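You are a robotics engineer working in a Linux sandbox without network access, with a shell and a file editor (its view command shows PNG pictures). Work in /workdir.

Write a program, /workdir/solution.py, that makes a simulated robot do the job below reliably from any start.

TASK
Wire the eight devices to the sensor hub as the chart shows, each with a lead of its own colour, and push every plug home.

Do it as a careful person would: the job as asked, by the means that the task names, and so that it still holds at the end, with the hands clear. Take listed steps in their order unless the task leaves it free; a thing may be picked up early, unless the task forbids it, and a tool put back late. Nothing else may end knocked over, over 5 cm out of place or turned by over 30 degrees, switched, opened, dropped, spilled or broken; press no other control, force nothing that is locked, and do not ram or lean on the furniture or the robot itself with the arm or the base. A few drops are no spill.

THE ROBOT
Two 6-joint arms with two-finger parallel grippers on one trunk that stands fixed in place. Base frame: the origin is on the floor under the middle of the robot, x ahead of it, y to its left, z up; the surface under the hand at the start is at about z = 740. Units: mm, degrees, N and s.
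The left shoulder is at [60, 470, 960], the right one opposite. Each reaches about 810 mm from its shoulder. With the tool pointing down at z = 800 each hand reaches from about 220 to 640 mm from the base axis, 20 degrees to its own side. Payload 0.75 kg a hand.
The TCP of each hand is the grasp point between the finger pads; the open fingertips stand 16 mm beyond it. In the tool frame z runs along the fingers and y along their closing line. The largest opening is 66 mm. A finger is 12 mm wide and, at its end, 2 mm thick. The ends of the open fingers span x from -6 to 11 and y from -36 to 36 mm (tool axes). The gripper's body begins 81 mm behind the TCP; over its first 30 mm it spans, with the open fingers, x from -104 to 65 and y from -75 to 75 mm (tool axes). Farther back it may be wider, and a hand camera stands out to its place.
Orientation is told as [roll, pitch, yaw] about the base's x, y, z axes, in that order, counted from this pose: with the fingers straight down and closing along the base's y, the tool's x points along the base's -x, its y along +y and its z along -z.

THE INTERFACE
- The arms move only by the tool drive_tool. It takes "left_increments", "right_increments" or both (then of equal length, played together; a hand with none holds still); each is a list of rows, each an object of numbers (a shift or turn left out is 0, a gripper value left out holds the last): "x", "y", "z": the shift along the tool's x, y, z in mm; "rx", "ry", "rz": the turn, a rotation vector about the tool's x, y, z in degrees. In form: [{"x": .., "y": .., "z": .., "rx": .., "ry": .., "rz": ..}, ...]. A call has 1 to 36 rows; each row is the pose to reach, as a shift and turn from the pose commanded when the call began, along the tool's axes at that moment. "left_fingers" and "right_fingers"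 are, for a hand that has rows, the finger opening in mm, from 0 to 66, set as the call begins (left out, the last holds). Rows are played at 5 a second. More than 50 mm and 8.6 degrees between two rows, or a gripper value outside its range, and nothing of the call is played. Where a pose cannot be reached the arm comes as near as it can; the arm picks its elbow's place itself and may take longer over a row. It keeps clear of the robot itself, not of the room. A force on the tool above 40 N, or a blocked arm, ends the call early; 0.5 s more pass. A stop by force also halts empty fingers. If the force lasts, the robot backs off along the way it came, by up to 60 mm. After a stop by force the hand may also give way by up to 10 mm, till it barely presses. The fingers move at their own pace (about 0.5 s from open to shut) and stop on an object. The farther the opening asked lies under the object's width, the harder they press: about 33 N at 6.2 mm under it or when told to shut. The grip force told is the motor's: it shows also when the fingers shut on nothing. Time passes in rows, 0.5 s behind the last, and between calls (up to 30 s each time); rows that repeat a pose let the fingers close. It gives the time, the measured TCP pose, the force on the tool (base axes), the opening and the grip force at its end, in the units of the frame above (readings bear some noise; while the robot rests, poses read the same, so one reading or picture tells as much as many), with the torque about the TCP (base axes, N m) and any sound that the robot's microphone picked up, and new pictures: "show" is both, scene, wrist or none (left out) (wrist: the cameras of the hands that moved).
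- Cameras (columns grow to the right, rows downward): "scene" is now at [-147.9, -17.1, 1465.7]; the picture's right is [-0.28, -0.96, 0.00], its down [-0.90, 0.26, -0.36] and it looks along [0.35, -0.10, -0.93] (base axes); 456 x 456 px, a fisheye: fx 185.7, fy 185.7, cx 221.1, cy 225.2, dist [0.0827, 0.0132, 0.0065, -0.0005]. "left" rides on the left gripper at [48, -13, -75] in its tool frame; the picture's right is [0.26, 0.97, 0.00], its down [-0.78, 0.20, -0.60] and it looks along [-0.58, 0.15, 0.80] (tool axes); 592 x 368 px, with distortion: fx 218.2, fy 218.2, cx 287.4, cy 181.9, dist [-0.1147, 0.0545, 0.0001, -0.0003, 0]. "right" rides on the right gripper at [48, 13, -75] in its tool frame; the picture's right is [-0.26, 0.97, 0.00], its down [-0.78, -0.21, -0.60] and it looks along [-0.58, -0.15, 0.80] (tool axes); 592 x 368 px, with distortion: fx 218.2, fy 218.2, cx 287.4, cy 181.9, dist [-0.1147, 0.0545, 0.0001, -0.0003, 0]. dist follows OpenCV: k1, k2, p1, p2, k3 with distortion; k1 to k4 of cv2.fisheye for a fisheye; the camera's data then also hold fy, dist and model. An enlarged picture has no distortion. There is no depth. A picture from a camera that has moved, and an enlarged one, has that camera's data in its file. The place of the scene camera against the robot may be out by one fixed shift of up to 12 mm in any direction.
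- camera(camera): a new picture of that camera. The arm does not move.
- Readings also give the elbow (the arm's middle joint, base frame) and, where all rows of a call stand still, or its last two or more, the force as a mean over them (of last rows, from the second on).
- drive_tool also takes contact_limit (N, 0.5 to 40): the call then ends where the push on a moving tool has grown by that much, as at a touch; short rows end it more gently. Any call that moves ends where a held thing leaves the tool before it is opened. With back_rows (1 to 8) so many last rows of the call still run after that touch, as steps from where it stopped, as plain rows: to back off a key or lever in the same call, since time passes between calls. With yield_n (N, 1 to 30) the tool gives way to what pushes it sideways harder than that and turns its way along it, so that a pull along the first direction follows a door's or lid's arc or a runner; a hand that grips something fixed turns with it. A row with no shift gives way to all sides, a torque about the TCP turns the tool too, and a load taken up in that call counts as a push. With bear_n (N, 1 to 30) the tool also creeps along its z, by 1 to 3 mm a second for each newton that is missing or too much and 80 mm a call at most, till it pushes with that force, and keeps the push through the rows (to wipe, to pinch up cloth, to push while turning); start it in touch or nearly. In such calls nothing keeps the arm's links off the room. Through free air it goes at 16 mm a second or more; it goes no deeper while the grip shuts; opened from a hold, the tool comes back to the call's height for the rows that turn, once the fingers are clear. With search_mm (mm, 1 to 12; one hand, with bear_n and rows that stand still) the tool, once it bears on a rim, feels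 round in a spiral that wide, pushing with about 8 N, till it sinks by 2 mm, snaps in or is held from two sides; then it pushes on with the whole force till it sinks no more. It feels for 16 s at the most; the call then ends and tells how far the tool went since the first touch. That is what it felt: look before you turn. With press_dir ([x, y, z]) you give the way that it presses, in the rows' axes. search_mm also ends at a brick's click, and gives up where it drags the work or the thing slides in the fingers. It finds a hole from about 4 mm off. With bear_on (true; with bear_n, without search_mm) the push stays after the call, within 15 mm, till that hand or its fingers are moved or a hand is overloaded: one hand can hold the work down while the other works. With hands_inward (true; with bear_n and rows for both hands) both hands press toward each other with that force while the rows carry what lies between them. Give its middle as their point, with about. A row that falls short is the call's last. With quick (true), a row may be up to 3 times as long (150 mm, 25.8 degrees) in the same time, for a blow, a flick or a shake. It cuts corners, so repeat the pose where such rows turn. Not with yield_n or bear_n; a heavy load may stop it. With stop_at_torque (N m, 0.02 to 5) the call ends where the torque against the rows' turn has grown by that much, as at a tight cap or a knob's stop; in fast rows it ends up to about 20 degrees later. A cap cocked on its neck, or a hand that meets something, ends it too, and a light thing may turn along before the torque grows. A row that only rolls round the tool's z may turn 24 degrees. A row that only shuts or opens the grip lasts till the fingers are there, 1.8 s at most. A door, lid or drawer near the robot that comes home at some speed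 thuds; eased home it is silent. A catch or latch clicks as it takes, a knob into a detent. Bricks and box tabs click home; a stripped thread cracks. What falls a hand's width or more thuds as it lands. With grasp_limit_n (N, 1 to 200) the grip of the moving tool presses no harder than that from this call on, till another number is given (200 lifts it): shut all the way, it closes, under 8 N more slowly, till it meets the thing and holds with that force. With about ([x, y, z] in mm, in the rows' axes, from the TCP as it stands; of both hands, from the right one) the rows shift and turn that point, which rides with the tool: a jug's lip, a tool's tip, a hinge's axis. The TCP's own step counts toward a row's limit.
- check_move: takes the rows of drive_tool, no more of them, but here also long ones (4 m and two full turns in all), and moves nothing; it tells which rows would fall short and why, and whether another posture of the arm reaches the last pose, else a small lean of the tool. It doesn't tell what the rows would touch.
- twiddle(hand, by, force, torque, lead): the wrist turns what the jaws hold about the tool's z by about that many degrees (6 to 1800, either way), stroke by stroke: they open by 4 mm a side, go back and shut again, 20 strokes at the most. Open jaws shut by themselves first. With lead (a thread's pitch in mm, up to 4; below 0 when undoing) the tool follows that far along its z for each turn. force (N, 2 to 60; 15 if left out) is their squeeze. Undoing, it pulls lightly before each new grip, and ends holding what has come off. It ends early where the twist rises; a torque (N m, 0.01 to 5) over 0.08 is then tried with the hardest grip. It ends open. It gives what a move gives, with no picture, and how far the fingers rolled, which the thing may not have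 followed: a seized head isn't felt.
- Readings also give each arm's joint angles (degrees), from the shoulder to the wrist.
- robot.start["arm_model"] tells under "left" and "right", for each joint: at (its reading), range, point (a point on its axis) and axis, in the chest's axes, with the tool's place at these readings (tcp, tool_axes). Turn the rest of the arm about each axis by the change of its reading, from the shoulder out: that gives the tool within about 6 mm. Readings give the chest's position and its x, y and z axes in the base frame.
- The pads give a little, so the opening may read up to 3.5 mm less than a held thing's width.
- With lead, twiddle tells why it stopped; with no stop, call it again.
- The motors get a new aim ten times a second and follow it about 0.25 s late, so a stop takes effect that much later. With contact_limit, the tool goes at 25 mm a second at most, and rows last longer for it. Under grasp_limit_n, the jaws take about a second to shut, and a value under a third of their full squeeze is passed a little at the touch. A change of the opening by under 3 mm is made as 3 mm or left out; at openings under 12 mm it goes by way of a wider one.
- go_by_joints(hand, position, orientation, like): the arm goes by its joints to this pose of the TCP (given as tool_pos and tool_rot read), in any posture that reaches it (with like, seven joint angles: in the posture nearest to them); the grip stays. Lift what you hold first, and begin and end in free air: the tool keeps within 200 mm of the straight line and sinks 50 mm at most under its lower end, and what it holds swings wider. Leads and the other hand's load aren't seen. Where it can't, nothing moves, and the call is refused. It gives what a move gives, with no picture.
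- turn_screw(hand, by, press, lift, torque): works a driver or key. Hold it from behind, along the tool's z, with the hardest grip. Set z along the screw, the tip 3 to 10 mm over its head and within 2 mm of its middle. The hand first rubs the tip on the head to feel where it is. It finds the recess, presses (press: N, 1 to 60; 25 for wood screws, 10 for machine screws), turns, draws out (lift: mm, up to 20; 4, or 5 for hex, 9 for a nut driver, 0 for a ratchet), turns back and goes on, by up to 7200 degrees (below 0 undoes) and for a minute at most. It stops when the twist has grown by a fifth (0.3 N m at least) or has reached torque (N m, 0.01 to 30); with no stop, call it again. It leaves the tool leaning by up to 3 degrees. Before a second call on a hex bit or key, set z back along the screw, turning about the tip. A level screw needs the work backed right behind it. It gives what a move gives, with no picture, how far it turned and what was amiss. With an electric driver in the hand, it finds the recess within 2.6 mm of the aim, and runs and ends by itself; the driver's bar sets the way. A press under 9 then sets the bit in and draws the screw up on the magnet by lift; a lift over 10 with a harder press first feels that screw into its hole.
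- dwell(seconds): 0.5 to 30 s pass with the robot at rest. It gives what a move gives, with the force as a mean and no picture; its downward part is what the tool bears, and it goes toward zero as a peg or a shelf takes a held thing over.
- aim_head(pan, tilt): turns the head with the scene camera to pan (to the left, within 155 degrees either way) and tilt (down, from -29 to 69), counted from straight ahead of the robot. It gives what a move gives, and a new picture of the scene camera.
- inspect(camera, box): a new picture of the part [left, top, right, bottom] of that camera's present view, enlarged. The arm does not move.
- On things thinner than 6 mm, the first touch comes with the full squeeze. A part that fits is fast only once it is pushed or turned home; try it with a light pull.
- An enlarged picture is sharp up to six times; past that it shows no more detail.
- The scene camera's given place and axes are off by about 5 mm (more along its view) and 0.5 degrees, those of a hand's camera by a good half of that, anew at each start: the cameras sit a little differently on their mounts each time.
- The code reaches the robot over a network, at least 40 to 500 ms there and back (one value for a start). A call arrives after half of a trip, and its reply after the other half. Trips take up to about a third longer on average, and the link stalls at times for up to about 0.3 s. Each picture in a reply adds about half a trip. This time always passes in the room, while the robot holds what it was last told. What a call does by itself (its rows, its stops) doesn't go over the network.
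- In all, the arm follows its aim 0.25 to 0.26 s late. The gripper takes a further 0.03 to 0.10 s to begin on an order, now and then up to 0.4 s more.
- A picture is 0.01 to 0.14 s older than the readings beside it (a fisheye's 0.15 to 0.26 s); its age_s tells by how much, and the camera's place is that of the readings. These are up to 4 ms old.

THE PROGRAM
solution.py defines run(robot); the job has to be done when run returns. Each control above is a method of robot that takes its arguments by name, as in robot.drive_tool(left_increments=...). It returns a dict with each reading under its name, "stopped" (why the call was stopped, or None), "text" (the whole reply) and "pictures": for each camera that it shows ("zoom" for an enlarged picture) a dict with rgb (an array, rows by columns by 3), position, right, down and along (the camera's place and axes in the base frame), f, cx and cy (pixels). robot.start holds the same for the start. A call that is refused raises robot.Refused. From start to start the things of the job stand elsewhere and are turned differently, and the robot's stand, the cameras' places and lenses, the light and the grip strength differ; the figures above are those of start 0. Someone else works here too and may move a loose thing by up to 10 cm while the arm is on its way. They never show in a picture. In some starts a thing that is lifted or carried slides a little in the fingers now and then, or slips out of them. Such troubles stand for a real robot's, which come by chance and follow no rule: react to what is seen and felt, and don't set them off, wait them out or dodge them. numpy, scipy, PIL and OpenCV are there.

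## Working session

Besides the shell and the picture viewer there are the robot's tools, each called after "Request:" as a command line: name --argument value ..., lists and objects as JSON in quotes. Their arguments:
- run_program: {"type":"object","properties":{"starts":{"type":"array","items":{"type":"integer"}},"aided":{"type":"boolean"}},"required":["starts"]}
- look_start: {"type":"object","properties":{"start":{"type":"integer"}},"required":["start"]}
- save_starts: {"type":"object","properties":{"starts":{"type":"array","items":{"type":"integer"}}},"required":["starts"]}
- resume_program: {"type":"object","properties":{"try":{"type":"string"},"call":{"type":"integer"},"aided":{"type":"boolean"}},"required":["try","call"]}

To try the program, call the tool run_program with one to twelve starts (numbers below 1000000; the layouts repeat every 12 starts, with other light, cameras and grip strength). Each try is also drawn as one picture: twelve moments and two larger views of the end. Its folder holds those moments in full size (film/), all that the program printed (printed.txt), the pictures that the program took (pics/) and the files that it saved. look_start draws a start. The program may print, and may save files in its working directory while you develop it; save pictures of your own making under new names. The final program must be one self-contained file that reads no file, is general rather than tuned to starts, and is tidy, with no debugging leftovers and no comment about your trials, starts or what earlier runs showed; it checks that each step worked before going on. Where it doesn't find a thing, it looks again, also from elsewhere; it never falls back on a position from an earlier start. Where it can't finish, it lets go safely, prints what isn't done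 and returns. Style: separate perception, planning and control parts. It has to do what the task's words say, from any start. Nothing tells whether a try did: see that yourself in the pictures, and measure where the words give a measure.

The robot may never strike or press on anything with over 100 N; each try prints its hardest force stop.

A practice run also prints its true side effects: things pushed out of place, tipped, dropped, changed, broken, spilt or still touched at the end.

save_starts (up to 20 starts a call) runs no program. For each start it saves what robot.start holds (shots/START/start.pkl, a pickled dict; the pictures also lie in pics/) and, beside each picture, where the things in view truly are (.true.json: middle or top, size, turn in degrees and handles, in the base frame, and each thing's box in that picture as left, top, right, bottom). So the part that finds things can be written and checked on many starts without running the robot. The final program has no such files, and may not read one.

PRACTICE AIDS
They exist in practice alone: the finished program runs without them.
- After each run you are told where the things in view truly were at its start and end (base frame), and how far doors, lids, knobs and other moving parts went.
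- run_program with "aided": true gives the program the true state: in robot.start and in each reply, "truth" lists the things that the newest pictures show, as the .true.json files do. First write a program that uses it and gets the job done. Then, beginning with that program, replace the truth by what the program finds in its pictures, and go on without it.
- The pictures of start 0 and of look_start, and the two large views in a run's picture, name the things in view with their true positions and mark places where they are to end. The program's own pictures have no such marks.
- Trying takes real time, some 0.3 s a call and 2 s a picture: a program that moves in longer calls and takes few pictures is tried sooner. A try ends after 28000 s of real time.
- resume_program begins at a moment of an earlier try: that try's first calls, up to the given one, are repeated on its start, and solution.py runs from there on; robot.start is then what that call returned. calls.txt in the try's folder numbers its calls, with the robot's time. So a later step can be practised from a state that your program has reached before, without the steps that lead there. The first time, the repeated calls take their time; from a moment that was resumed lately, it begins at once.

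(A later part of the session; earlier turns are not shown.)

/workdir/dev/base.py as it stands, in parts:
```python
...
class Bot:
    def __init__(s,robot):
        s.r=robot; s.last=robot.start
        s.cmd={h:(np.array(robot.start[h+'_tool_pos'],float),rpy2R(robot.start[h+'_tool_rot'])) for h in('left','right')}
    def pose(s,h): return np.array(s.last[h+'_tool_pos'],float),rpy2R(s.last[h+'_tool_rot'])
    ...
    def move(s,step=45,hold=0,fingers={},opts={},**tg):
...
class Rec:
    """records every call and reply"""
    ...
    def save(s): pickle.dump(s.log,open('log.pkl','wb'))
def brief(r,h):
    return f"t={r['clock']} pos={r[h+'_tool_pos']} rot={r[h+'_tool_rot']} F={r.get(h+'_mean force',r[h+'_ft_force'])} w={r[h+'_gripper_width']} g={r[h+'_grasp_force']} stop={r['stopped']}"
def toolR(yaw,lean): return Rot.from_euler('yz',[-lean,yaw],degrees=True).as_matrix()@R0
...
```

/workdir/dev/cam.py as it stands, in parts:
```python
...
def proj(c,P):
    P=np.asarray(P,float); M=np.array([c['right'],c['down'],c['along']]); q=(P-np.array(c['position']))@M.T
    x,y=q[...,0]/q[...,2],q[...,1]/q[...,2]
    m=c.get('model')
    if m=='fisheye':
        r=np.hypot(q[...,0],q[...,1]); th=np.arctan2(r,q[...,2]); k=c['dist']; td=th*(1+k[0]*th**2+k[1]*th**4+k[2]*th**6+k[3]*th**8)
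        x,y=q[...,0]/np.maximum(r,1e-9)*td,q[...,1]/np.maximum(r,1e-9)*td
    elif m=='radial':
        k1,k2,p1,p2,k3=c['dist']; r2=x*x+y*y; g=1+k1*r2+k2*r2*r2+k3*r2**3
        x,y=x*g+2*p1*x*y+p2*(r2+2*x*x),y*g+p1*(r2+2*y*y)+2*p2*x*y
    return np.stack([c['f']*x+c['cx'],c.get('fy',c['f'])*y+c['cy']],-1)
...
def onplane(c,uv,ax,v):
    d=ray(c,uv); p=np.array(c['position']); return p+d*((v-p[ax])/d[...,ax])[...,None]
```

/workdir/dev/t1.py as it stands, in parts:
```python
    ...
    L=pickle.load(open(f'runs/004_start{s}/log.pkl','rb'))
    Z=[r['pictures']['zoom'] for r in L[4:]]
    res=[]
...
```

View /tmp/m.png

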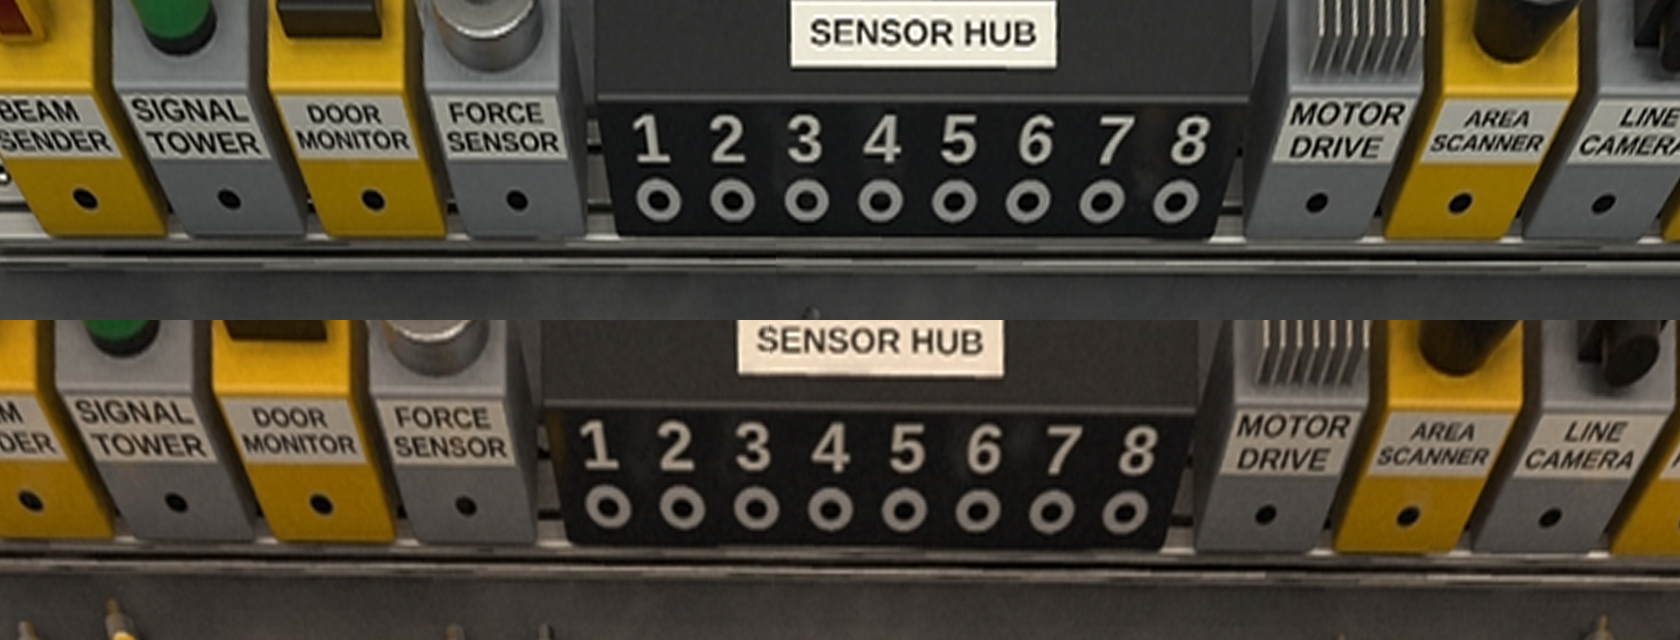

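```bash
cd /workdir; cat >> dev/cam.py <<'EOF'
def warp(c,P,interp=cv2.INTER_LINEAR):
    uv=proj(c,P).astype(np.float32); im=cv2.remap(c['rgb'],uv[...,0],uv[...,1],interp,borderValue=0)
    h,w=c['rgb'].shape[:2]; ok=(uv[...,0]>1)&(uv[...,0]<w-2)&(uv[...,1]>1)&(uv[...,1]<h-2)&((P-c['position'])@c['along']>1)
    return im,ok
EOF
cat > dev/t2.py <<'EOF'
import sys; sys.path.insert(0,'dev')
from cam import *; import pickle
L=pickle.load(open('runs/006_start0/log.pkl','rb'))
c=[r['pictures']['zoom'] for n,k,r in L if n=='inspect'][0]
H,W=c['rgb'].shape[:2]
def px(x,y): return np.array([W-1-(x-681)/1.15,H-1-y/1.15])
a=onplane(c,px(925,320),2,747.5); b=onplane(c,px(1250,398),2,747.5); print(a,b,np.linalg.norm(a-b))
ax=(a-b)/np.linalg.norm(a-b); m=(a+b)/2; v=c['position']-m; print(v@ax,np.linalg.norm(v)); w=np.cross(ax,v); w/=np.linalg.norm(w)
S,T=np.meshgrid(np.arange(-35,35,.05),np.arange(-12,12,.05))
im,_=warp(c,m+S[...,None]*ax+T[...,None]*w,cv2.INTER_CUBIC); im=im[...,::-1].copy()
for s in range(-35,35,5): cv2.line(im,((s+35)*20,0),((s+35)*20,480),(0,255,0),1); cv2.putText(im,str(s),((s+35)*20,12),0,.5,(0,255,0))
for t in range(-10,12,5): cv2.line(im,(0,(t+12)*20),(1400,(t+12)*20),(0,255,0),1)
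cv2.imwrite('/tmp/m.png',im)
EOF
python3 dev/t2.py
```

```text
[459.32552664 356.47323838 747.5       ] [406.40940289 335.30993777 747.5       ] 56.99124007491509
-3.459529796949834 131.36468402657425
```

View /tmp/m.png

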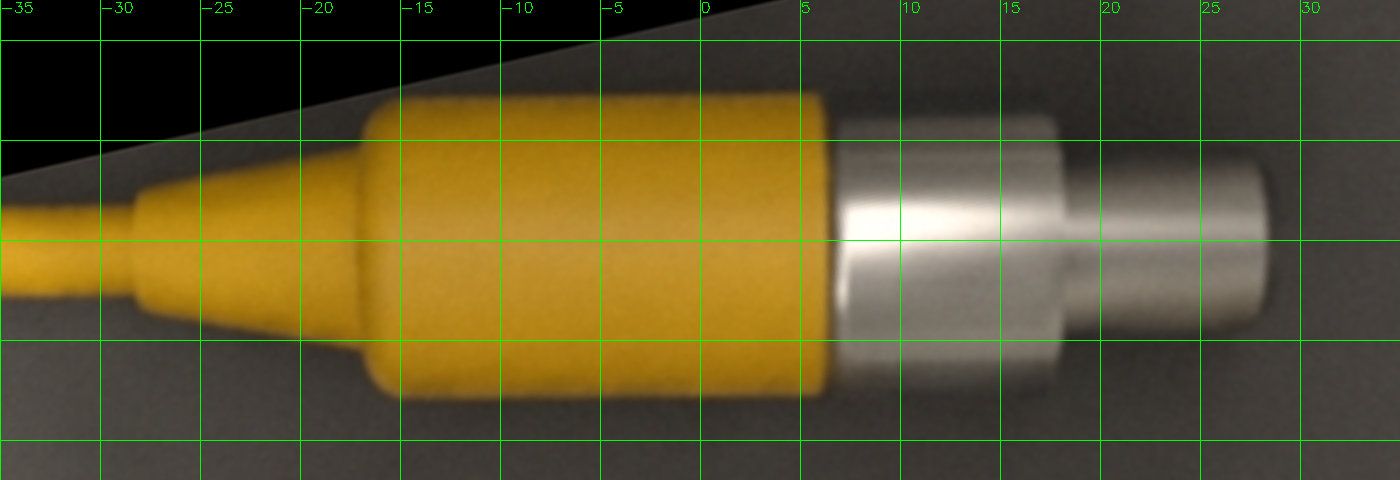

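```bash
cd /workdir; cat > dev/t3.py <<'EOF'
import sys; sys.path.insert(0,'dev')
from cam import *; import pickle,time
from scipy import ndimage as ndi
from scipy.optimize import least_squares
from scipy.spatial.transform import Rotation as Rot
def radius(s):
    return np.interp(s,[-45,-27.6,-27.5,-16.6,-16.5,-15,6.3,6.5,17.5,17.6,27.5,27.6],[2.2,2.2,3,4.9,6,7.4,7.4,6.9,6.9,4,4,0])
def templ(a,n=44):
    X,Y=-np.mgrid[-n:n+1,-n:n+1].astype(float); s=X*np.cos(a)+Y*np.sin(a); t=-X*np.sin(a)+Y*np.cos(a)
    ins=np.clip(radius(s)-np.abs(t)+.5,0,1)*(s<27.6)
    m=(np.abs(t)<13)&(s>-40)&(s<34)
    w=m*np.where((s>6.5)&(ins>0),.6,1.)
    T=ins-(ins*w).sum()/w.sum()
    return (T*w).astype(np.float32),w.astype(np.float32),np.sqrt((T*T*w).sum())
def detect(M,xs,ys):
    f=M.astype(np.float32); g=np.log(f.max(2)+12)
    best=np.zeros(g.shape,np.float32)-1; ba=np.zeros(g.shape)
    g=g-g.mean()
    for a in np.radians(np.arange(0,360,6)):
        T,w,n=templ(a)
        c=cv2.filter2D(g,-1,T); m=cv2.filter2D(g,-1,w); v=cv2.filter2D(g*g,-1,w)-m*m/w.sum()
        sc=c/n/np.sqrt(v+w.sum()*.05**2); u=sc>best; best[u]=sc[u]; ba[u]=a
    out=[]
    for i,j in zip(*np.nonzero((best==ndi.maximum_filter(best,17))&(best>.55))): out.append((xs[i],ys[j],np.degrees(ba[i,j]),best[i,j]))
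    return np.array(sorted(out,key=lambda p:-p[3]))
if __name__=='__main__':
  out=[]
  for s in range(12):
    L=pickle.load(open(f'runs/004_start{s}/log.pkl','rb'))
    Z=[r['pictures']['zoom'] for r in L[3:]]
    ys=np.arange(560,-560,-1.); xs=np.arange(560,220,-1.)
    X,Y=np.meshgrid(xs,ys,indexing='ij'); P=np.stack([X,Y,X*0+747.5],-1)
    M=np.zeros(X.shape+(3,),np.uint8)
    for z in Z:
        im,ok=warp(z,P); M[ok]=im[ok]
    t=time.time(); D=detect(M,xs,ys); print(s,round(time.time()-t,1),len(D),D[:20,3].round(2)[[0,12,13,14,15]],D[16:19,3].round(2))
    T={}
    for r in L:
        for t in r.get('truth',[]):
            if 'plug' in t['name']: T[tuple(t['centre'])]=t
    T=np.array(list(T)); 
    d=D[:16,:2]; j=np.argmin(np.linalg.norm(T[:,None,:2]-d,axis=2),1); e=d[j]-T[:,:2]; med=np.median(e,0)
    j=np.argmin(np.linalg.norm(T[:,None,:2]+med-d,axis=2),1); e=d[j]-T[:,:2]
    A=np.c_[np.ones(len(T)),T[:,0]-450,T[:,1]]; k=np.linalg.lstsq(A,e,rcond=None)[0]; print('   ',len(T),k.T.round(3).ravel(),(e-A@k).std(0).round(2))
    M=M[...,::-1].copy()
    for x,y,a,sc in D[:18]:
        p=(int(560-y),int(560-x)); cv2.arrowedLine(M,p,(int(p[0]-30*np.sin(np.radians(a))),int(p[1]-30*np.cos(np.radians(a)))),(0,0,255),1)
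    if s in(1,9,11): out.append(M)
  cv2.imwrite('/tmp/m.png',np.vstack(out))
EOF
python3 dev/t3.py
```

```text
0 3.7 22 [0.89 0.84 0.83 0.81 0.81] [0.65 0.6  0.59]
    12 [ 7.396e+00  1.000e-02  4.000e-03 -7.467e+00 -8.000e-03  1.900e-02] [1.85 0.42]
1 3.7 26 [0.9  0.84 0.83 0.83 0.83] [0.76 0.72 0.68]
    11 [ 1.2705e+01 -2.9000e-02  8.0000e-03  1.8001e+01 -1.8000e-02  2.3000e-02] [1.19 0.56]
2 3.5 24 [0.91 0.86 0.85 0.84 0.81] [0.63 0.63 0.57]
    10 [ 2.0472e+01 -4.0000e-03 -1.0000e-02  1.1919e+01 -1.1000e-02  1.9000e-02] [0.81 0.6 ]
3 3.5 36 [0.9  0.84 0.84 0.83 0.82] [0.69 0.67 0.67]
    10 [ 8.905e+00 -1.300e-02 -3.000e-03 -8.277e+00 -1.000e-02  1.900e-02] [0.88 0.21]
4 3.6 17 [0.9  0.82 0.8  0.8  0.78] [0.58]
    10 [6.803 0.011 0.007 5.096 0.01  0.008] [1.12 0.57]
5 2.9 19 [0.9  0.84 0.84 0.83 0.83] [0.61 0.59 0.57]
    10 [-1.0279e+01  3.0000e-03 -4.0000e-03 -5.5200e-01  2.0000e-03  4.0000e-03] [1.25 0.38]
6 3.6 18 [0.91 0.84 0.84 0.84 0.67] [0.58 0.56]
    11 [ 1.0243e+01 -1.8000e-02 -2.0000e-03  1.3780e+00  7.0000e-03  1.5000e-02] [0.82 0.36]
7 4.0 17 [0.89 0.81 0.8  0.8  0.79] [0.57]
    10 [ 1.7047e+01  6.0000e-03 -1.0000e-03 -8.2200e-01 -9.0000e-03  2.3000e-02] [1.59 0.63]
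8 2.6 32 [0.89 0.84 0.82 0.82 0.8 ] [0.63 0.63 0.63]
    12 [ 2.3114e+01  2.0000e-02  7.0000e-03 -1.9600e-01 -2.0000e-03  3.7000e-02] [1.19 0.2 ]
9 2.6 28 [0.9  0.84 0.84 0.83 0.81] [0.69 0.68 0.66]
    10 [ 1.1582e+01  4.0000e-03 -2.0000e-03 -9.6500e-01  5.0000e-03  1.0000e-02] [1.22 0.73]
10 2.7 28 [0.91 0.84 0.83 0.82 0.79] [0.73 0.72 0.71]
    10 [17.303  0.067 -0.02  -0.049  0.     0.018] [0.9  0.42]
11 2.6 20 [0.91 0.82 0.82 0.81 0.8 ] [0.6  0.58 0.57]
    11 [ 3.233 -0.035  0.008  2.949  0.005  0.029] [0.87 0.73]
```

View /tmp/m.png

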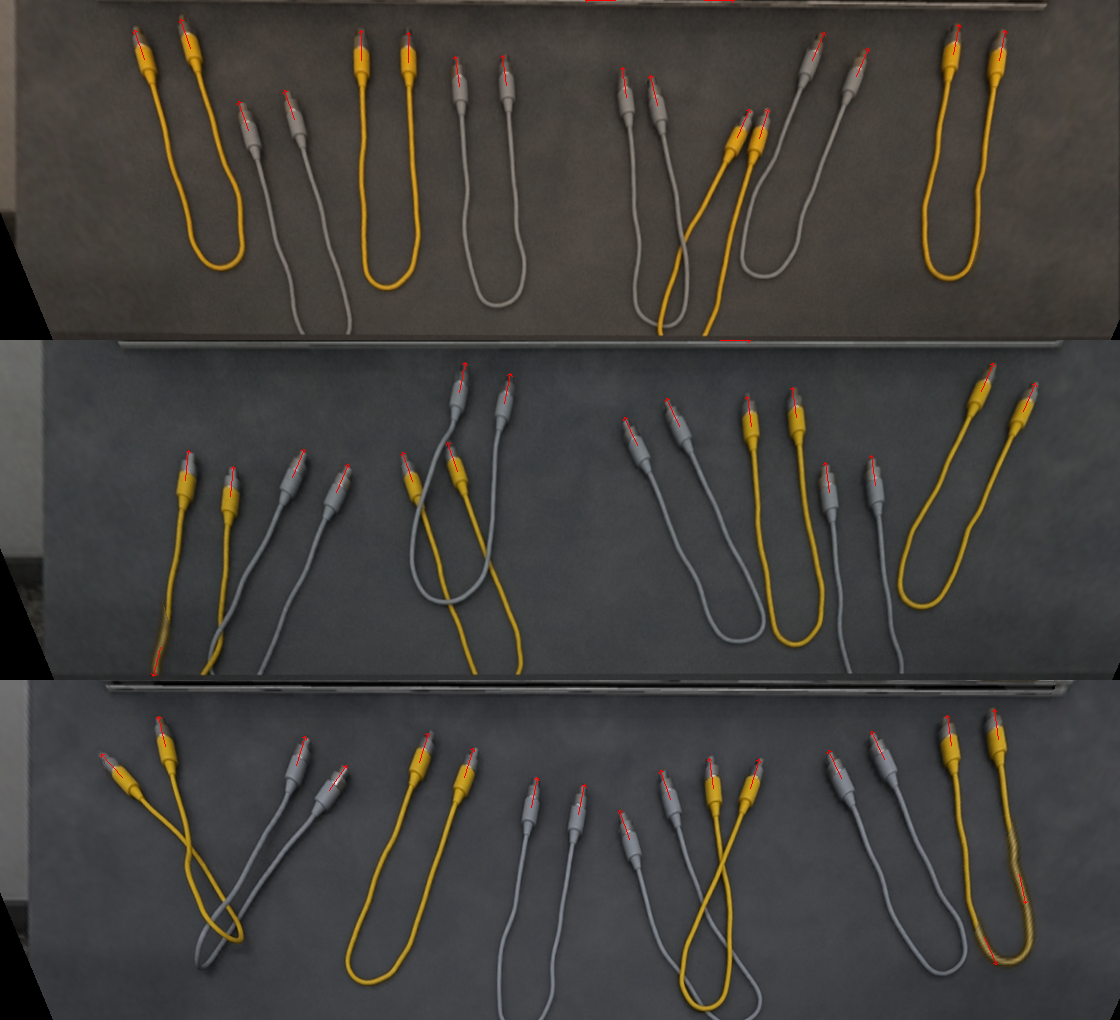

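```bash
cd /workdir; cat > dev/t4.py <<'EOF'
import sys; sys.path.insert(0,'dev')
from cam import *; import pickle,time
from scipy import ndimage as ndi
from scipy.optimize import least_squares
from scipy.spatial.transform import Rotation as Rot
ZS=782.
HY=np.r_[404,334,264,194,126-36*np.arange(8),-194,-264,-334,-404]
def moved(c,v):
    R=Rot.from_rotvec(v[3:],degrees=True).as_matrix(); d=dict(c); d['position']=c['position']+v[:3]
    for k in('right','down','along'): d[k]=R@c[k]
    return d
def mosaic(Z,P):
    M=np.zeros(P.shape[:2]+(3,),np.uint8)
    for z in Z:
        im,ok=warp(z,P,cv2.INTER_CUBIC); M[ok]=im[ok]
    return M
def face(ys,zs,x=0):
    Zz,Y=np.meshgrid(zs,ys,indexing='ij'); return np.stack([Y*0+x,Y,Zz],-1)
def holes(c,guess):
    out=[]
    for k,y in enumerate(HY):
        o=np.arange(-16,16.01,.25); P=face(y-o,ZS-o); im,ok=warp(c,P,cv2.INTER_CUBIC)
        if not ok.all(): continue
        g=im.max(2).astype(np.float32); rr=np.hypot(*np.mgrid[-36:37,-36:37]/4); T=np.clip((rr-4.7)*2+.5,0,1).astype(np.float32)
        sc=cv2.matchTemplate(g,T,cv2.TM_CCOEFF_NORMED); i,j=np.unravel_index(sc.argmax(),sc.shape)
        if sc.max()>.7 and 0<i<56 and 0<j<56:
            di=(sc[i+1,j]-sc[i-1,j])/2/(2*sc[i,j]-sc[i+1,j]-sc[i-1,j]); dj=(sc[i,j+1]-sc[i,j-1])/2/(2*sc[i,j]-sc[i,j+1]-sc[i,j-1])
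            out.append((k,proj(c,np.array([0,y-(j+dj-28)/4,ZS-(i+di-28)/4]))))
    return out
def headcal(s,y0,x0):
    L=pickle.load(open(f'runs/004_start{s}/log.pkl','rb'))
    Z=[r['pictures']['zoom'] for r in L[3:6]]
    v=np.array([-x0,-y0,-12.,0,0,0])
    for it in range(3):
        ob=[(z,k,uv) for z in Z[1:] for k,uv in holes(moved(z,v),0)]
        f=lambda w:np.r_[np.concatenate([proj(moved(z,w),np.array([0,HY[k],ZS]))-uv for z,k,uv in ob])/.2,w[3:]/.4]
        r=least_squares(f,v,loss='soft_l1'); v=r.x
    e=np.array([(k,*(onplane(moved(z,v),uv,0,0)[1:]-[HY[k],ZS])) for z,k,uv in ob])
    return [moved(z,v) for z in Z],v,e
if __name__=='__main__':
    E=[]
    for s,y0,x0 in [(0,-1.5,541),(1,-13,546),(2,-18,553),(3,-1.5,542),(6,8,544),(7,6,551),(9,6,544),(10,8,547),(11,9,538)]:
        Z,v,e=headcal(s,y0,x0); print(s,v.round(1),len(e)); E.append(e)
        if s==0: M=mosaic(Z,face(np.arange(450,-450,-1/3),ZS+np.arange(70,-30,-1/3)))
    E=np.vstack(E)
    for k in range(16): print(k,E[E[:,0]==k][:,1:].mean(0).round(2),end=' ')
    M=M[...,::-1].copy()
    for z in range(-20,70,10): M[(70-z)*3,::3]=(0,255,0)
    cv2.imwrite('/tmp/m.png',np.vstack([M[:,:1350],M[:,1350:]]))
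EOF
python3 dev/t4.py 2>&1 | grep -v Warn
```

```text
0 [-5.423e+02  1.300e+00 -1.210e+01 -1.000e-01  0.000e+00  1.000e-01] 8
1 [-5.459e+02  2.240e+01 -1.400e+01 -7.000e-01  0.000e+00 -1.000e-01] 17
2 [-5.528e+02  2.470e+01 -1.350e+01 -2.000e-01 -0.000e+00 -4.000e-01] 17
3 [-5.455e+02  0.000e+00 -9.700e+00  3.000e-01 -0.000e+00 -2.000e-01] 9
6 [-548.9   -7.3   -7.8   -0.    -0.    -0. ] 8
7 [-550.3   -5.2  -14.4    0.     0.    -0. ] 8
9 [-551.5   -4.9   -5.1   -0.     0.    -0. ] 8
10 [-5.496e+02 -7.000e+00 -1.120e+01  2.000e-01  0.000e+00 -2.000e-01] 8
11 [-5.344e+02 -7.400e+00 -1.750e+01 -2.000e-01 -0.000e+00  1.000e-01] 8
0 [-0.13 -0.1 ] 1 [ 0.07 -0.06] 2 [ 0.26 -0.1 ] 3 [ 0.46 -0.13] 4 [-0.34  0.15] 5 [-0.04  0.05] 6 [-0.01  0.01] 7 [-0.    0.04] 8 [ 0.   -0.04] 9 [ 0.01 -0.02] 10 [0.06 0.04] 11 [0.1  0.05] 12 [-0.43  0.  ] 13 [-0.19 -0.09] 14 [-0.04 -0.05] 15 [ 0.16 -0.07] 
```

View /tmp/m.png

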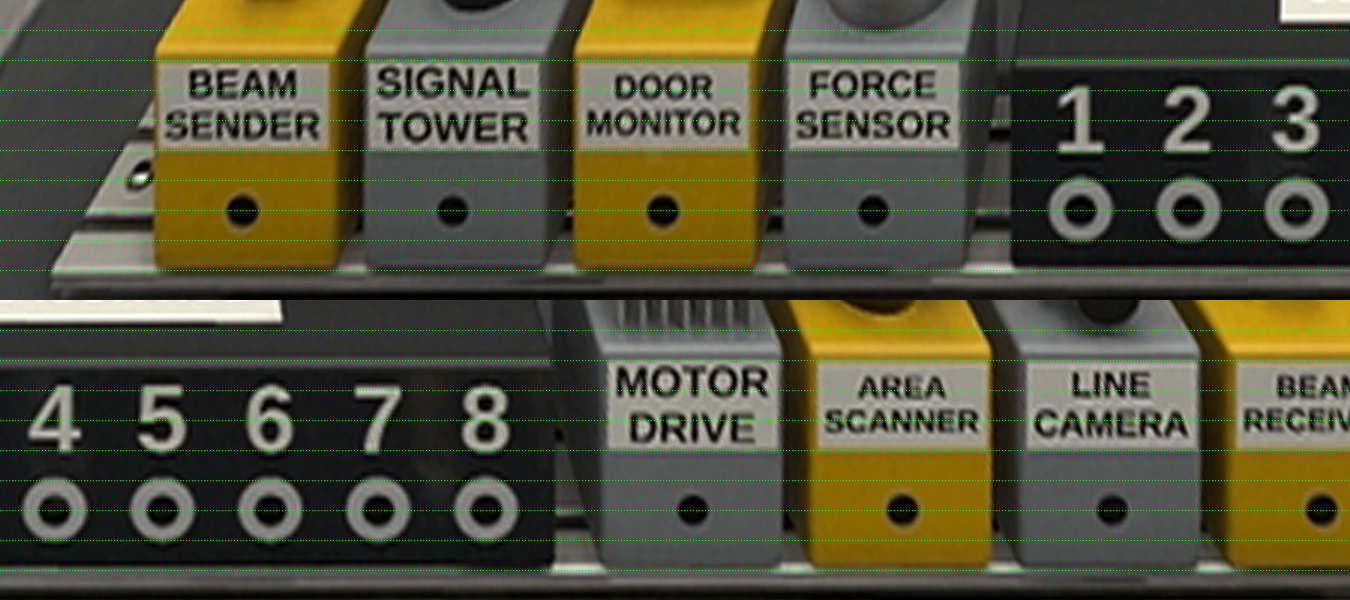

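```bash
cd /workdir; sed -i 's/^HY=.*/HY=np.r_[405,335,265,195,126-36*np.arange(8),-195,-265,-335,-405]/; s/^ZS=782./ZS=780./' dev/t4.py; cat > dev/t5.py <<'EOF'
import sys; sys.path.insert(0,'dev')
from t4 import *
np.set_printoptions(suppress=True,linewidth=200)
S=2.; ys=np.arange(470,-470,-1/S); zs=ZS+np.arange(90,-50,-1/S); PF=face(ys,zs)
def peak(sc):
    i,j=np.unravel_index(sc.argmax(),sc.shape)
    if not(0<i<sc.shape[0]-1 and 0<j<sc.shape[1]-1): return None
    di=(sc[i+1,j]-sc[i-1,j])/2/(2*sc[i,j]-sc[i+1,j]-sc[i-1,j]+1e-9); dj=(sc[i,j+1]-sc[i,j-1])/2/(2*sc[i,j]-sc[i,j+1]-sc[i,j-1]+1e-9)
    return i+di,j+dj,sc[i,j]
def patches():
    out=[]
    for k,y in enumerate(HY):
        out.append((y,ZS,9,9) if not 4<=k<12 else (y,ZS,13,13))
        if 4<=k<12: out+= [(y,ZS+24,12,8),(y,ZS+36,12,8)]
        else:
            for dy in(-19,0,19):
                for dz in(26,43): out.append((y+dy,ZS+dz,10,9))
    return out
PA=patches()
def grey(M): return np.sqrt(M.max(2).astype(np.float32)*.3+M.min(2)*.7+4).astype(np.float32)
def locate(c,ref,rng=30):
    v=np.zeros(6); shift=np.zeros(2); n=0
    for it,r in enumerate((rng,7,3,2)):
        cc=moved(c,v); im,ok=warp(cc,PF,cv2.INTER_CUBIC); g=grey(im); R=int(r*S); maps=[]
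        for y,z,a,b in PA:
            j=int(round((470-y)*S)); i=int(round((ZS+90-z)*S)); a=int(a*S); b=int(b*S)
            if not ok[i-b:i+b+1,j-a:j+a+1].all(): continue
            d=np.array([0,y,z])-cc['position']; 
            if d[0]/np.linalg.norm(d)<.4: continue
            maps.append((y,z,cv2.matchTemplate(g[i-b-R:i+b+R+1,j-a-R:j+a+R+1],ref[i-b:i+b+1,j-a:j+a+1],cv2.TM_CCOEFF_NORMED)))
        if not maps: return None
        if it==0:
            tot=sum(ndi.maximum_filter(np.maximum(m-.55,0),9) for y,z,m in maps); tot=ndi.gaussian_filter(tot,2); i,j=np.unravel_index(tot.argmax(),tot.shape)
            v[1]+=(j-R)/S; v[2]+=(i-R)/S; continue
        ob=[]
        for y,z,m in maps:
            p=peak(m)
            if p and p[2]>(.7 if it==1 else .85): ob.append(([0,y,z],proj(cc,np.array([0,y-(p[1]-R)/S,z-(p[0]-R)/S]))))
        if len(ob)<4: return None
        P=np.array([o[0] for o in ob],float); U=np.array([o[1] for o in ob])
        f=lambda w:np.r_[(proj(moved(c,w),P)-U).ravel()/.3*218/c['f'],w[:3]/30,w[3:]/8]
        r=least_squares(f,v,loss='soft_l1'); v=r.x
    e=(proj(moved(c,v),P)-U); sd=np.sqrt(np.diag(np.linalg.inv(r.jac.T@r.jac)))
    return v,len(P),np.median(np.linalg.norm(e,axis=1)),sd,P,U
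if __name__=='__main__':
    Z,v,e=headcal(0,-38,542); print(v,len(e),e[:,1:].std(0)); ref=grey(mosaic(Z,PF))
    for run in('005','006'):
      L=pickle.load(open(f'runs/{run}_start0/log.pkl','rb'))
      for h in('left','right'):
        for n,k,r in L[1:]:
            c=r['pictures'].get(h)
            if c is None: continue
            o=locate(moved(c,np.array([-547,30,0,0,0,0.])),ref)
            if o: print(h[0],r[h+'_tool_pos'],r[h+'_tool_rot'],o[0].round(1),o[1],round(o[2],2),o[3].round(1))
EOF
python3 dev/t5.py 2>&1 | grep -v Warn
```

```text
[-542.34535384   39.52198709  -13.99761356   -0.17742354   -0.00000317    0.01257549] 17 [0.04090548 0.07130709]
l [417.5, 328.5, 830.2] [-0.7, -24.6, 0.3] [10.4  1.4 -1.4  3.1  0.1 -2. ] 9 0.06 [1.5 1.  3.3 0.1 1.  0.3]
l [419.2, 232.0, 830.2] [-0.2, -24.8, -0.1] [11.2  2.1 -3.   3.2 -1.1 -1.8] 10 0.08 [1.5 1.9 3.5 0.2 1.1 0.5]
l [419.7, 131.6, 829.9] [0.1, -24.8, -0.4] [11.3  3.4 -4.   3.1 -1.8 -1.8] 9 0.1 [1.1 2.1 2.8 0.2 0.8 0.5]
l [420.0, 31.5, 830.2] [0.0, -24.9, 0.2] [11.8  2.5 -4.8  3.2 -2.2 -1. ] 12 0.16 [1.3 2.1 2.8 0.2 0.8 0.5]
l [499.2, 32.9, 798.5] [0.0, -24.7, 0.4] [10.   2.  -5.6  3.4 -2.3 -1. ] 7 0.23 [0.6 1.5 1.4 0.2 0.7 0.7]
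l [499.1, 130.6, 789.4] [0.2, -24.1, 0.3] [10.5  1.2 -3.9  3.4 -1.1 -1.4] 9 0.09 [0.4 0.3 1.  0.1 0.5 0.2]
l [498.5, 227.9, 792.9] [-0.2, -24.1, 0.4] [10.  -0.3 -3.3  3.4 -0.5 -1.4] 8 0.06 [0.4 1.5 1.3 0.2 0.7 0.7]
l [498.2, 327.0, 795.6] [-0.6, -24.1, 0.4] [ 9.6 -0.6 -2.4  3.1  0.3 -2. ] 11 0.1 [0.5 0.9 1.2 0.1 0.6 0.4]
r [421.2, -32.4, 830.9] [0.0, -25.0, -0.3] [ 2.3  2.4  1.   2.1  1.5 -2.5] 14 0.09 [1.5 0.6 2.7 0.1 0.8 0.2]
r [419.8, -129.4, 824.6] [-0.2, -24.4, -0.1] [ 3.5  2.6  1.3  2.   1.6 -2.9] 14 0.07 [1.  0.5 2.3 0.1 0.7 0.1]
r [419.0, -227.8, 826.1] [0.3, -24.4, -0.3] [ 3.   2.3  0.9  2.   1.1 -3.2] 12 0.06 [1.3 0.7 2.8 0.1 0.8 0.2]
r [419.0, -325.6, 828.3] [0.5, -24.5, 0.0] [ 3.5  2.3  0.6  2.   0.8 -3.3] 12 0.05 [1.1 1.6 2.3 0.2 0.7 0.4]
r [495.2, -326.1, 801.3] [0.9, -24.7, -0.2] [ 3.7  1.7  0.5  2.1  0.7 -3.4] 11 0.13 [0.6 0.9 1.1 0.1 0.5 0.4]
r [496.5, -231.4, 800.8] [0.5, -24.6, -0.2] [ 3.4  2.3  1.   2.1  1.2 -3.3] 13 0.09 [0.6 0.4 1.3 0.1 0.6 0.2]
r [496.3, -129.6, 800.6] [0.0, -24.7, 0.2] [ 2.9  1.8  0.9  2.3  1.3 -2.8] 7 0.1 [1.2 0.6 1.6 0.1 0.8 0.3]
r [500.1, -30.2, 801.2] [0.0, -24.8, -0.1] [ 3.4  2.1  2.3  2.4  2.  -2.3] 11 0.12 [0.5 0.3 1.  0.1 0.5 0.1]
Traceback (most recent call last):
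  File "/workdir/dev/t5.py", line 54, in <module>
    if o: print(h[0],r[h+'_tool_pos'],r[h+'_tool_rot'],o[0].round(1),o[1],round(o[2],2),o[3].round(1))
                     ~^^^^^^^^^^^^^^^
KeyError: 'left_tool_pos'
```

```bash
cd /workdir; cat > dev/t6.py <<'EOF'
import sys; sys.path.insert(0,'dev')
from t4 import *
from t3 import detect
np.set_printoptions(suppress=True,linewidth=200)
for s,y0,x0 in [(0,-38,541),(1,-13,546),(2,-18,553),(3,-38,542),(6,-28,544),(7,-30,551),(9,-30,544),(11,-27,538)]:
    Z,v,e=headcal(s,y0,x0)
    L=pickle.load(open(f'runs/004_start{s}/log.pkl','rb'))
    Z=[moved(r['pictures']['zoom'],v) for r in L[3:]]
    ys=np.arange(560,-560,-1.); xs=np.arange(-10,-250,-1.)
    X,Y=np.meshgrid(xs,ys,indexing='ij'); M=mosaic(Z,np.stack([X,Y,X*0+747.5],-1))
    d=detect(M,xs,ys)[:16,:2]
    T=np.array(list({tuple(t['centre']) for r in L for t in r.get('truth',[]) if 'plug' in t['name']}))[:,:2]
    j=np.argmin(np.linalg.norm(T[:,None]-[547,-30]-d,axis=2),1); e=T-d[j]
    A=np.c_[np.ones(len(T)),d[j]]; k=np.linalg.lstsq(A,e,rcond=None)[0]; print(s,v.round(1),k.T.round(3).ravel(),e.mean(0).round(1),(e-A@k).std(0).round(2))
EOF
python3 dev/t6.py 2>&1 | grep -v Warn; cat runs/007_start0/calls.txt | tr '\n' ';'
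```

```text
0 [-542.3   39.5  -14.    -0.2   -0.     0. ] [544.234  -0.013  -0.001 -29.461   0.004   0.   ] [545.4 -29.8] [1.04 0.54]
1 [-547.8   22.4  -14.    -0.7    0.    -0.1] [549.712   0.042  -0.001 -28.008   0.023  -0.001] [545.9 -30.2] [1.31 0.38]
2 [-554.8   24.7  -13.5   -0.2   -0.    -0.4] [543.925  -0.003   0.006 -29.842   0.005   0.002] [545.2 -30.1] [0.69 0.44]
3 [-545.7   33.1  -11.4    0.4   -0.    -0.1] [546.361   0.008  -0.002 -28.053   0.014  -0.005] [545.4 -30.1] [1.01 0.58]
6 [-548.7   35.8   -9.9   -0.3   -0.    -0.3] [548.545   0.032   0.004 -30.126  -0.006   0.001] [545.5 -29.4] [0.99 0.4 ]
7 [-550.4   33.9  -16.3   -0.1   -0.    -0.2] [546.734   0.002  -0.002 -28.167   0.016   0.   ] [546.3 -29.4] [0.96 0.39]
9 [-551.8   32.9   -6.8   -0.1   -0.    -0.1] [545.842   0.007   0.002 -30.46   -0.009  -0.001] [545.5 -29.6] [1.08 0.61]
11 [-534.5   33.4  -19.4   -0.4    0.    -0.1] [549.302   0.041   0.001 -30.759  -0.005   0.002] [545.4 -30.1] [0.84 0.76]
1 2.9 s drive_tool;2 6.2 s drive_tool;3 7.5 s drive_tool;4 7.9 s camera;5 8.4 s inspect;6 11.8 s drive_tool;7 13.3 s drive_tool;8 14.6 s drive_tool;9 15.9 s drive_tool;10 16.3 s camera;11 16.8 s inspect;12 18.5 s drive_tool;13 19.8 s drive_tool;14 21.1 s drive_tool;15 21.5 s camera;16 23.3 s drive_tool;17 25.3 s drive_tool;18 27.2 s drive_tool;19 27.8 s inspect;20 29.7 s drive_tool;21 31.0 s drive_tool;22 32.3 s drive_tool;23 32.7 s camera;24 33.2 s inspect;25 35.1 s drive_tool;26 36.4 s drive_tool;27 37.6 s drive_tool;28 38.0 s camera;29 38.6 s inspect;30 40.4 s aim_head;31 41.0 s inspect;
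```

```bash
cd /workdir; cat >> dev/base.py <<'EOF'
def tplug(r,near):
    ps=[t for t in r['truth'] if 'plug' in t['name']]
    t=min(ps,key=lambda t:np.linalg.norm(np.array(t['centre'])-near)); return t
def tb(t): return f"{t['centre']} yaw{t['yaw']} tilt{t.get('tilt')}"
def extra(r): return [l for l in r['text'].split('\n') if not l.startswith(('left','right','chest','head','clock'))]
EOF
cat dev/base.py > solution.py; cat >> solution.py <<'EOF'
def run(robot):
    robot=Rec(robot); b=Bot(robot); h='left'
    def say(s=''):
        r=b.last; print(len(robot.log)-1,s,(b.cmd[h][0]).round(1),brief(r,h)[:-10 if not r['stopped'] else None],tb(tplug(r,b.pose(h)[0])),extra(r))
    R=toolR(1,20); b.cmd[h]=(np.array([460.,205,810]),toolR(0,20))
    b.move(left=([480,165,805],R),hold=1); say()
    b.move(left=([498,165,797],R),hold=1); say()
    for i in range(4):
        e=np.array([510,165,780])-tplug(b.last,b.pose(h)[0])['centre']
        b.move(left=(b.cmd[h][0]+e,R),hold=1); say('aim')
    robot.inspect(camera=h,box=[235,100,355,220])
    for i in range(12):
        b.move(left=(b.cmd[h][0]+[2.5,0,0],R),hold=1); say('push')
    robot.inspect(camera=h,box=[235,100,355,220])
    robot.save()
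EOF

```

```text
(no output)
```

Request:
resume_program --try "007_start0" --call 19 --aided true

```text
start 0: the program ran to its end; ended at 53 s after 20 calls; force stops 0; side effects: io plugb is still touched; picture: runs/008_start0/film.png
truly, at the start (base frame, mm): yellow lead middle [328.0, 282.0, 743.0]; yellow plug middle [436.0, 346.0, 747.0], turned -70.0 degrees; yellow plug middle [452.0, 303.0, 747.0], turned -70.0 degrees; grey lead middle [332.0, 206.0, 743.0]; grey plug middle [452.0, 251.0, 747.0], turned -80.0 degrees; grey plug middle [460.0, 206.0, 747.0], turned -80.0 degrees; yellow lead middle [291.0, 91.0, 743.0]; yellow plug middle [413.0, 134.0, 747.0], turned -81.0 degrees; yellow plug middle [421.0, 89.0, 747.0], turned -81.0 degrees; grey lead middle [371.0, 56.0, 744.0]; grey lead middle [292.0, -121.0, 743.0]; grey plug middle [408.0, -67.0, 747.0], turned -73.0 degrees; grey plug middle [420.0, -111.0, 747.0], turned -80.0 degrees; yellow lead middle [339.0, -184.0, 743.0]; yellow plug middle [467.0, -152.0, 747.0], turned -85.0 degrees; yellow plug middle [465.0, -197.0, 747.0], turned -86.0 degrees
truly, at the end (base frame, mm): yellow lead middle [328.0, 282.0, 743.0]; yellow plug middle [436.0, 346.0, 747.0], turned -70.0 degrees; yellow plug middle [452.0, 303.0, 747.0], turned -70.0 degrees; grey lead middle [385.0, 172.0, 749.0]; grey plug middle [493.0, 244.0, 747.0], turned -67.0 degrees; grey plug middle [518.0, 160.0, 771.0], turned -90.0 degrees; yellow lead middle [291.0, 91.0, 743.0]; yellow plug middle [413.0, 136.0, 747.0], turned -79.0 degrees; yellow plug middle [421.0, 90.0, 747.0], turned -80.0 degrees; grey lead middle [381.0, 53.0, 744.0]; grey plug middle [500.0, 25.0, 748.0], turned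 -113.0 degrees; grey lead middle [292.0, -121.0, 743.0]; grey plug middle [408.0, -67.0, 747.0], turned -73.0 degrees; yellow lead middle [339.0, -184.0, 743.0]; grey lead middle [306.0, -346.0, 743.0]; yellow lead middle [273.0, -430.0, 743.0]
tilt89 []
3 aim [505. 162. 793.] t=31.9 pos=[501.1, 161.0, 792.9] rot=[0.1, -20.0, 0.8] F=[-10.3, 8.1, 2.1] w=13.3 g=32.8 [510.0, 163.0, 780.0] yaw-90.0 tilt89 []
4 aim [505. 164. 793.] t=33.2 pos=[502.3, 162.3, 793.1] rot=[0.1, -20.0, 0.9] F=[-4.9, 3.8, 1.7] w=13.3 g=32.9 [511.0, 164.0, 780.0] yaw-90.0 tilt89 []
5 aim [504. 165. 793.] t=34.5 pos=[502.8, 161.8, 793.2] rot=[-0.1, -20.1, 0.9] F=[2.1, -3.7, 0.4] w=13.3 g=33.3 [511.0, 164.0, 780.0] yaw-90.0 tilt90 []
6 aim [503. 166. 793.] t=35.8 pos=[501.9, 162.4, 791.6] rot=[0.0, -20.0, 0.8] F=[6.0, -5.6, -0.7] w=13.3 g=32.8 [510.0, 164.0, 779.0] yaw-90.0 tilt89 []
8 push [505.5 166.  793. ] t=37.6 pos=[503.2, 164.7, 791.7] rot=[0.1, -20.0, 0.8] F=[-4.3, 3.7, 0.4] w=13.3 g=32.7 [512.0, 166.0, 778.0] yaw-90.0 tilt89 []
9 push [508. 166. 793.] t=38.9 pos=[503.5, 165.4, 791.8] rot=[0.1, -19.9, 0.8] F=[-9.1, 7.5, 2.2] w=13.3 g=33.0 [512.0, 167.0, 779.0] yaw-90.0 tilt89 []
10 push [510.5 166.  793. ] t=40.2 pos=[506.4, 165.3, 793.1] rot=[0.0, -19.9, 0.9] F=[-10.9, 7.6, 2.2] w=13.3 g=33.4 [515.0, 167.0, 780.0] yaw-90.0 tilt89 []
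11 push [513. 166. 793.] t=41.5 pos=[509.1, 165.0, 792.1] rot=[0.0, -19.9, 0.9] F=[-10.3, 7.4, 2.7] w=13.3 g=33.1 [518.0, 167.0, 779.0] yaw-90.0 tilt89 []
12 push [515.5 166.  793. ] t=42.8 pos=[509.3, 164.6, 792.0] rot=[0.1, -19.6, 0.9] F=[-12.9, 8.8, 2.1] w=13.3 g=33.5 [518.0, 166.0, 779.0] yaw-90.0 tilt89 []
13 push [518. 166. 793.] t=44.1 pos=[509.4, 164.1, 791.6] rot=[0.2, -19.4, 0.7] F=[-15.4, 9.9, 4.3] w=13.3 g=33.0 [518.0, 166.0, 778.0] yaw-90.0 tilt89 []
14 push [520.5 166.  793. ] t=45.4 pos=[509.3, 163.5, 790.4] rot=[0.3, -19.1, 0.7] F=[-18.1, 9.2, 3.9] w=13.3 g=32.9 [518.0, 165.0, 778.0] yaw-90.0 tilt89 []
15 push [523. 166. 793.] t=46.6 pos=[509.6, 162.6, 789.5] rot=[0.4, -18.8, 0.6] F=[-19.2, 12.0, 3.9] w=13.3 g=33.3 [518.0, 164.0, 776.0] yaw-90.0 tilt88 []
16 push [525.5 166.  793. ] t=47.9 pos=[509.6, 161.7, 788.1] rot=[0.5, -18.5, 0.4] F=[-20.4, 12.5, 4.7] w=13.3 g=32.7 [517.0, 163.0, 775.0] yaw-90.0 tilt88 []
17 push [528. 166. 793.] t=49.2 pos=[509.6, 160.5, 786.9] rot=[0.6, -18.2, 0.3] F=[-23.4, 12.9, 5.0] w=13.3 g=33.2 [517.0, 162.0, 774.0] yaw-90.0 tilt88 []
18 push [530.5 166.  793. ] t=50.5 pos=[509.7, 160.0, 786.4] rot=[0.8, -17.9, 0.3] F=[-26.1, 14.6, 5.8] w=13.3 g=33.2 [517.0, 162.0, 773.0] yaw-90.0 tilt88 []
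19 push [533. 166. 793.] t=51.8 pos=[510.1, 158.7, 784.0] rot=[1.0, -17.5, 0.1] F=[-28.0, 15.1, 4.9] w=13.4 g=33.5 [518.0, 160.0, 771.0] yaw-90.0 tilt90 []
```

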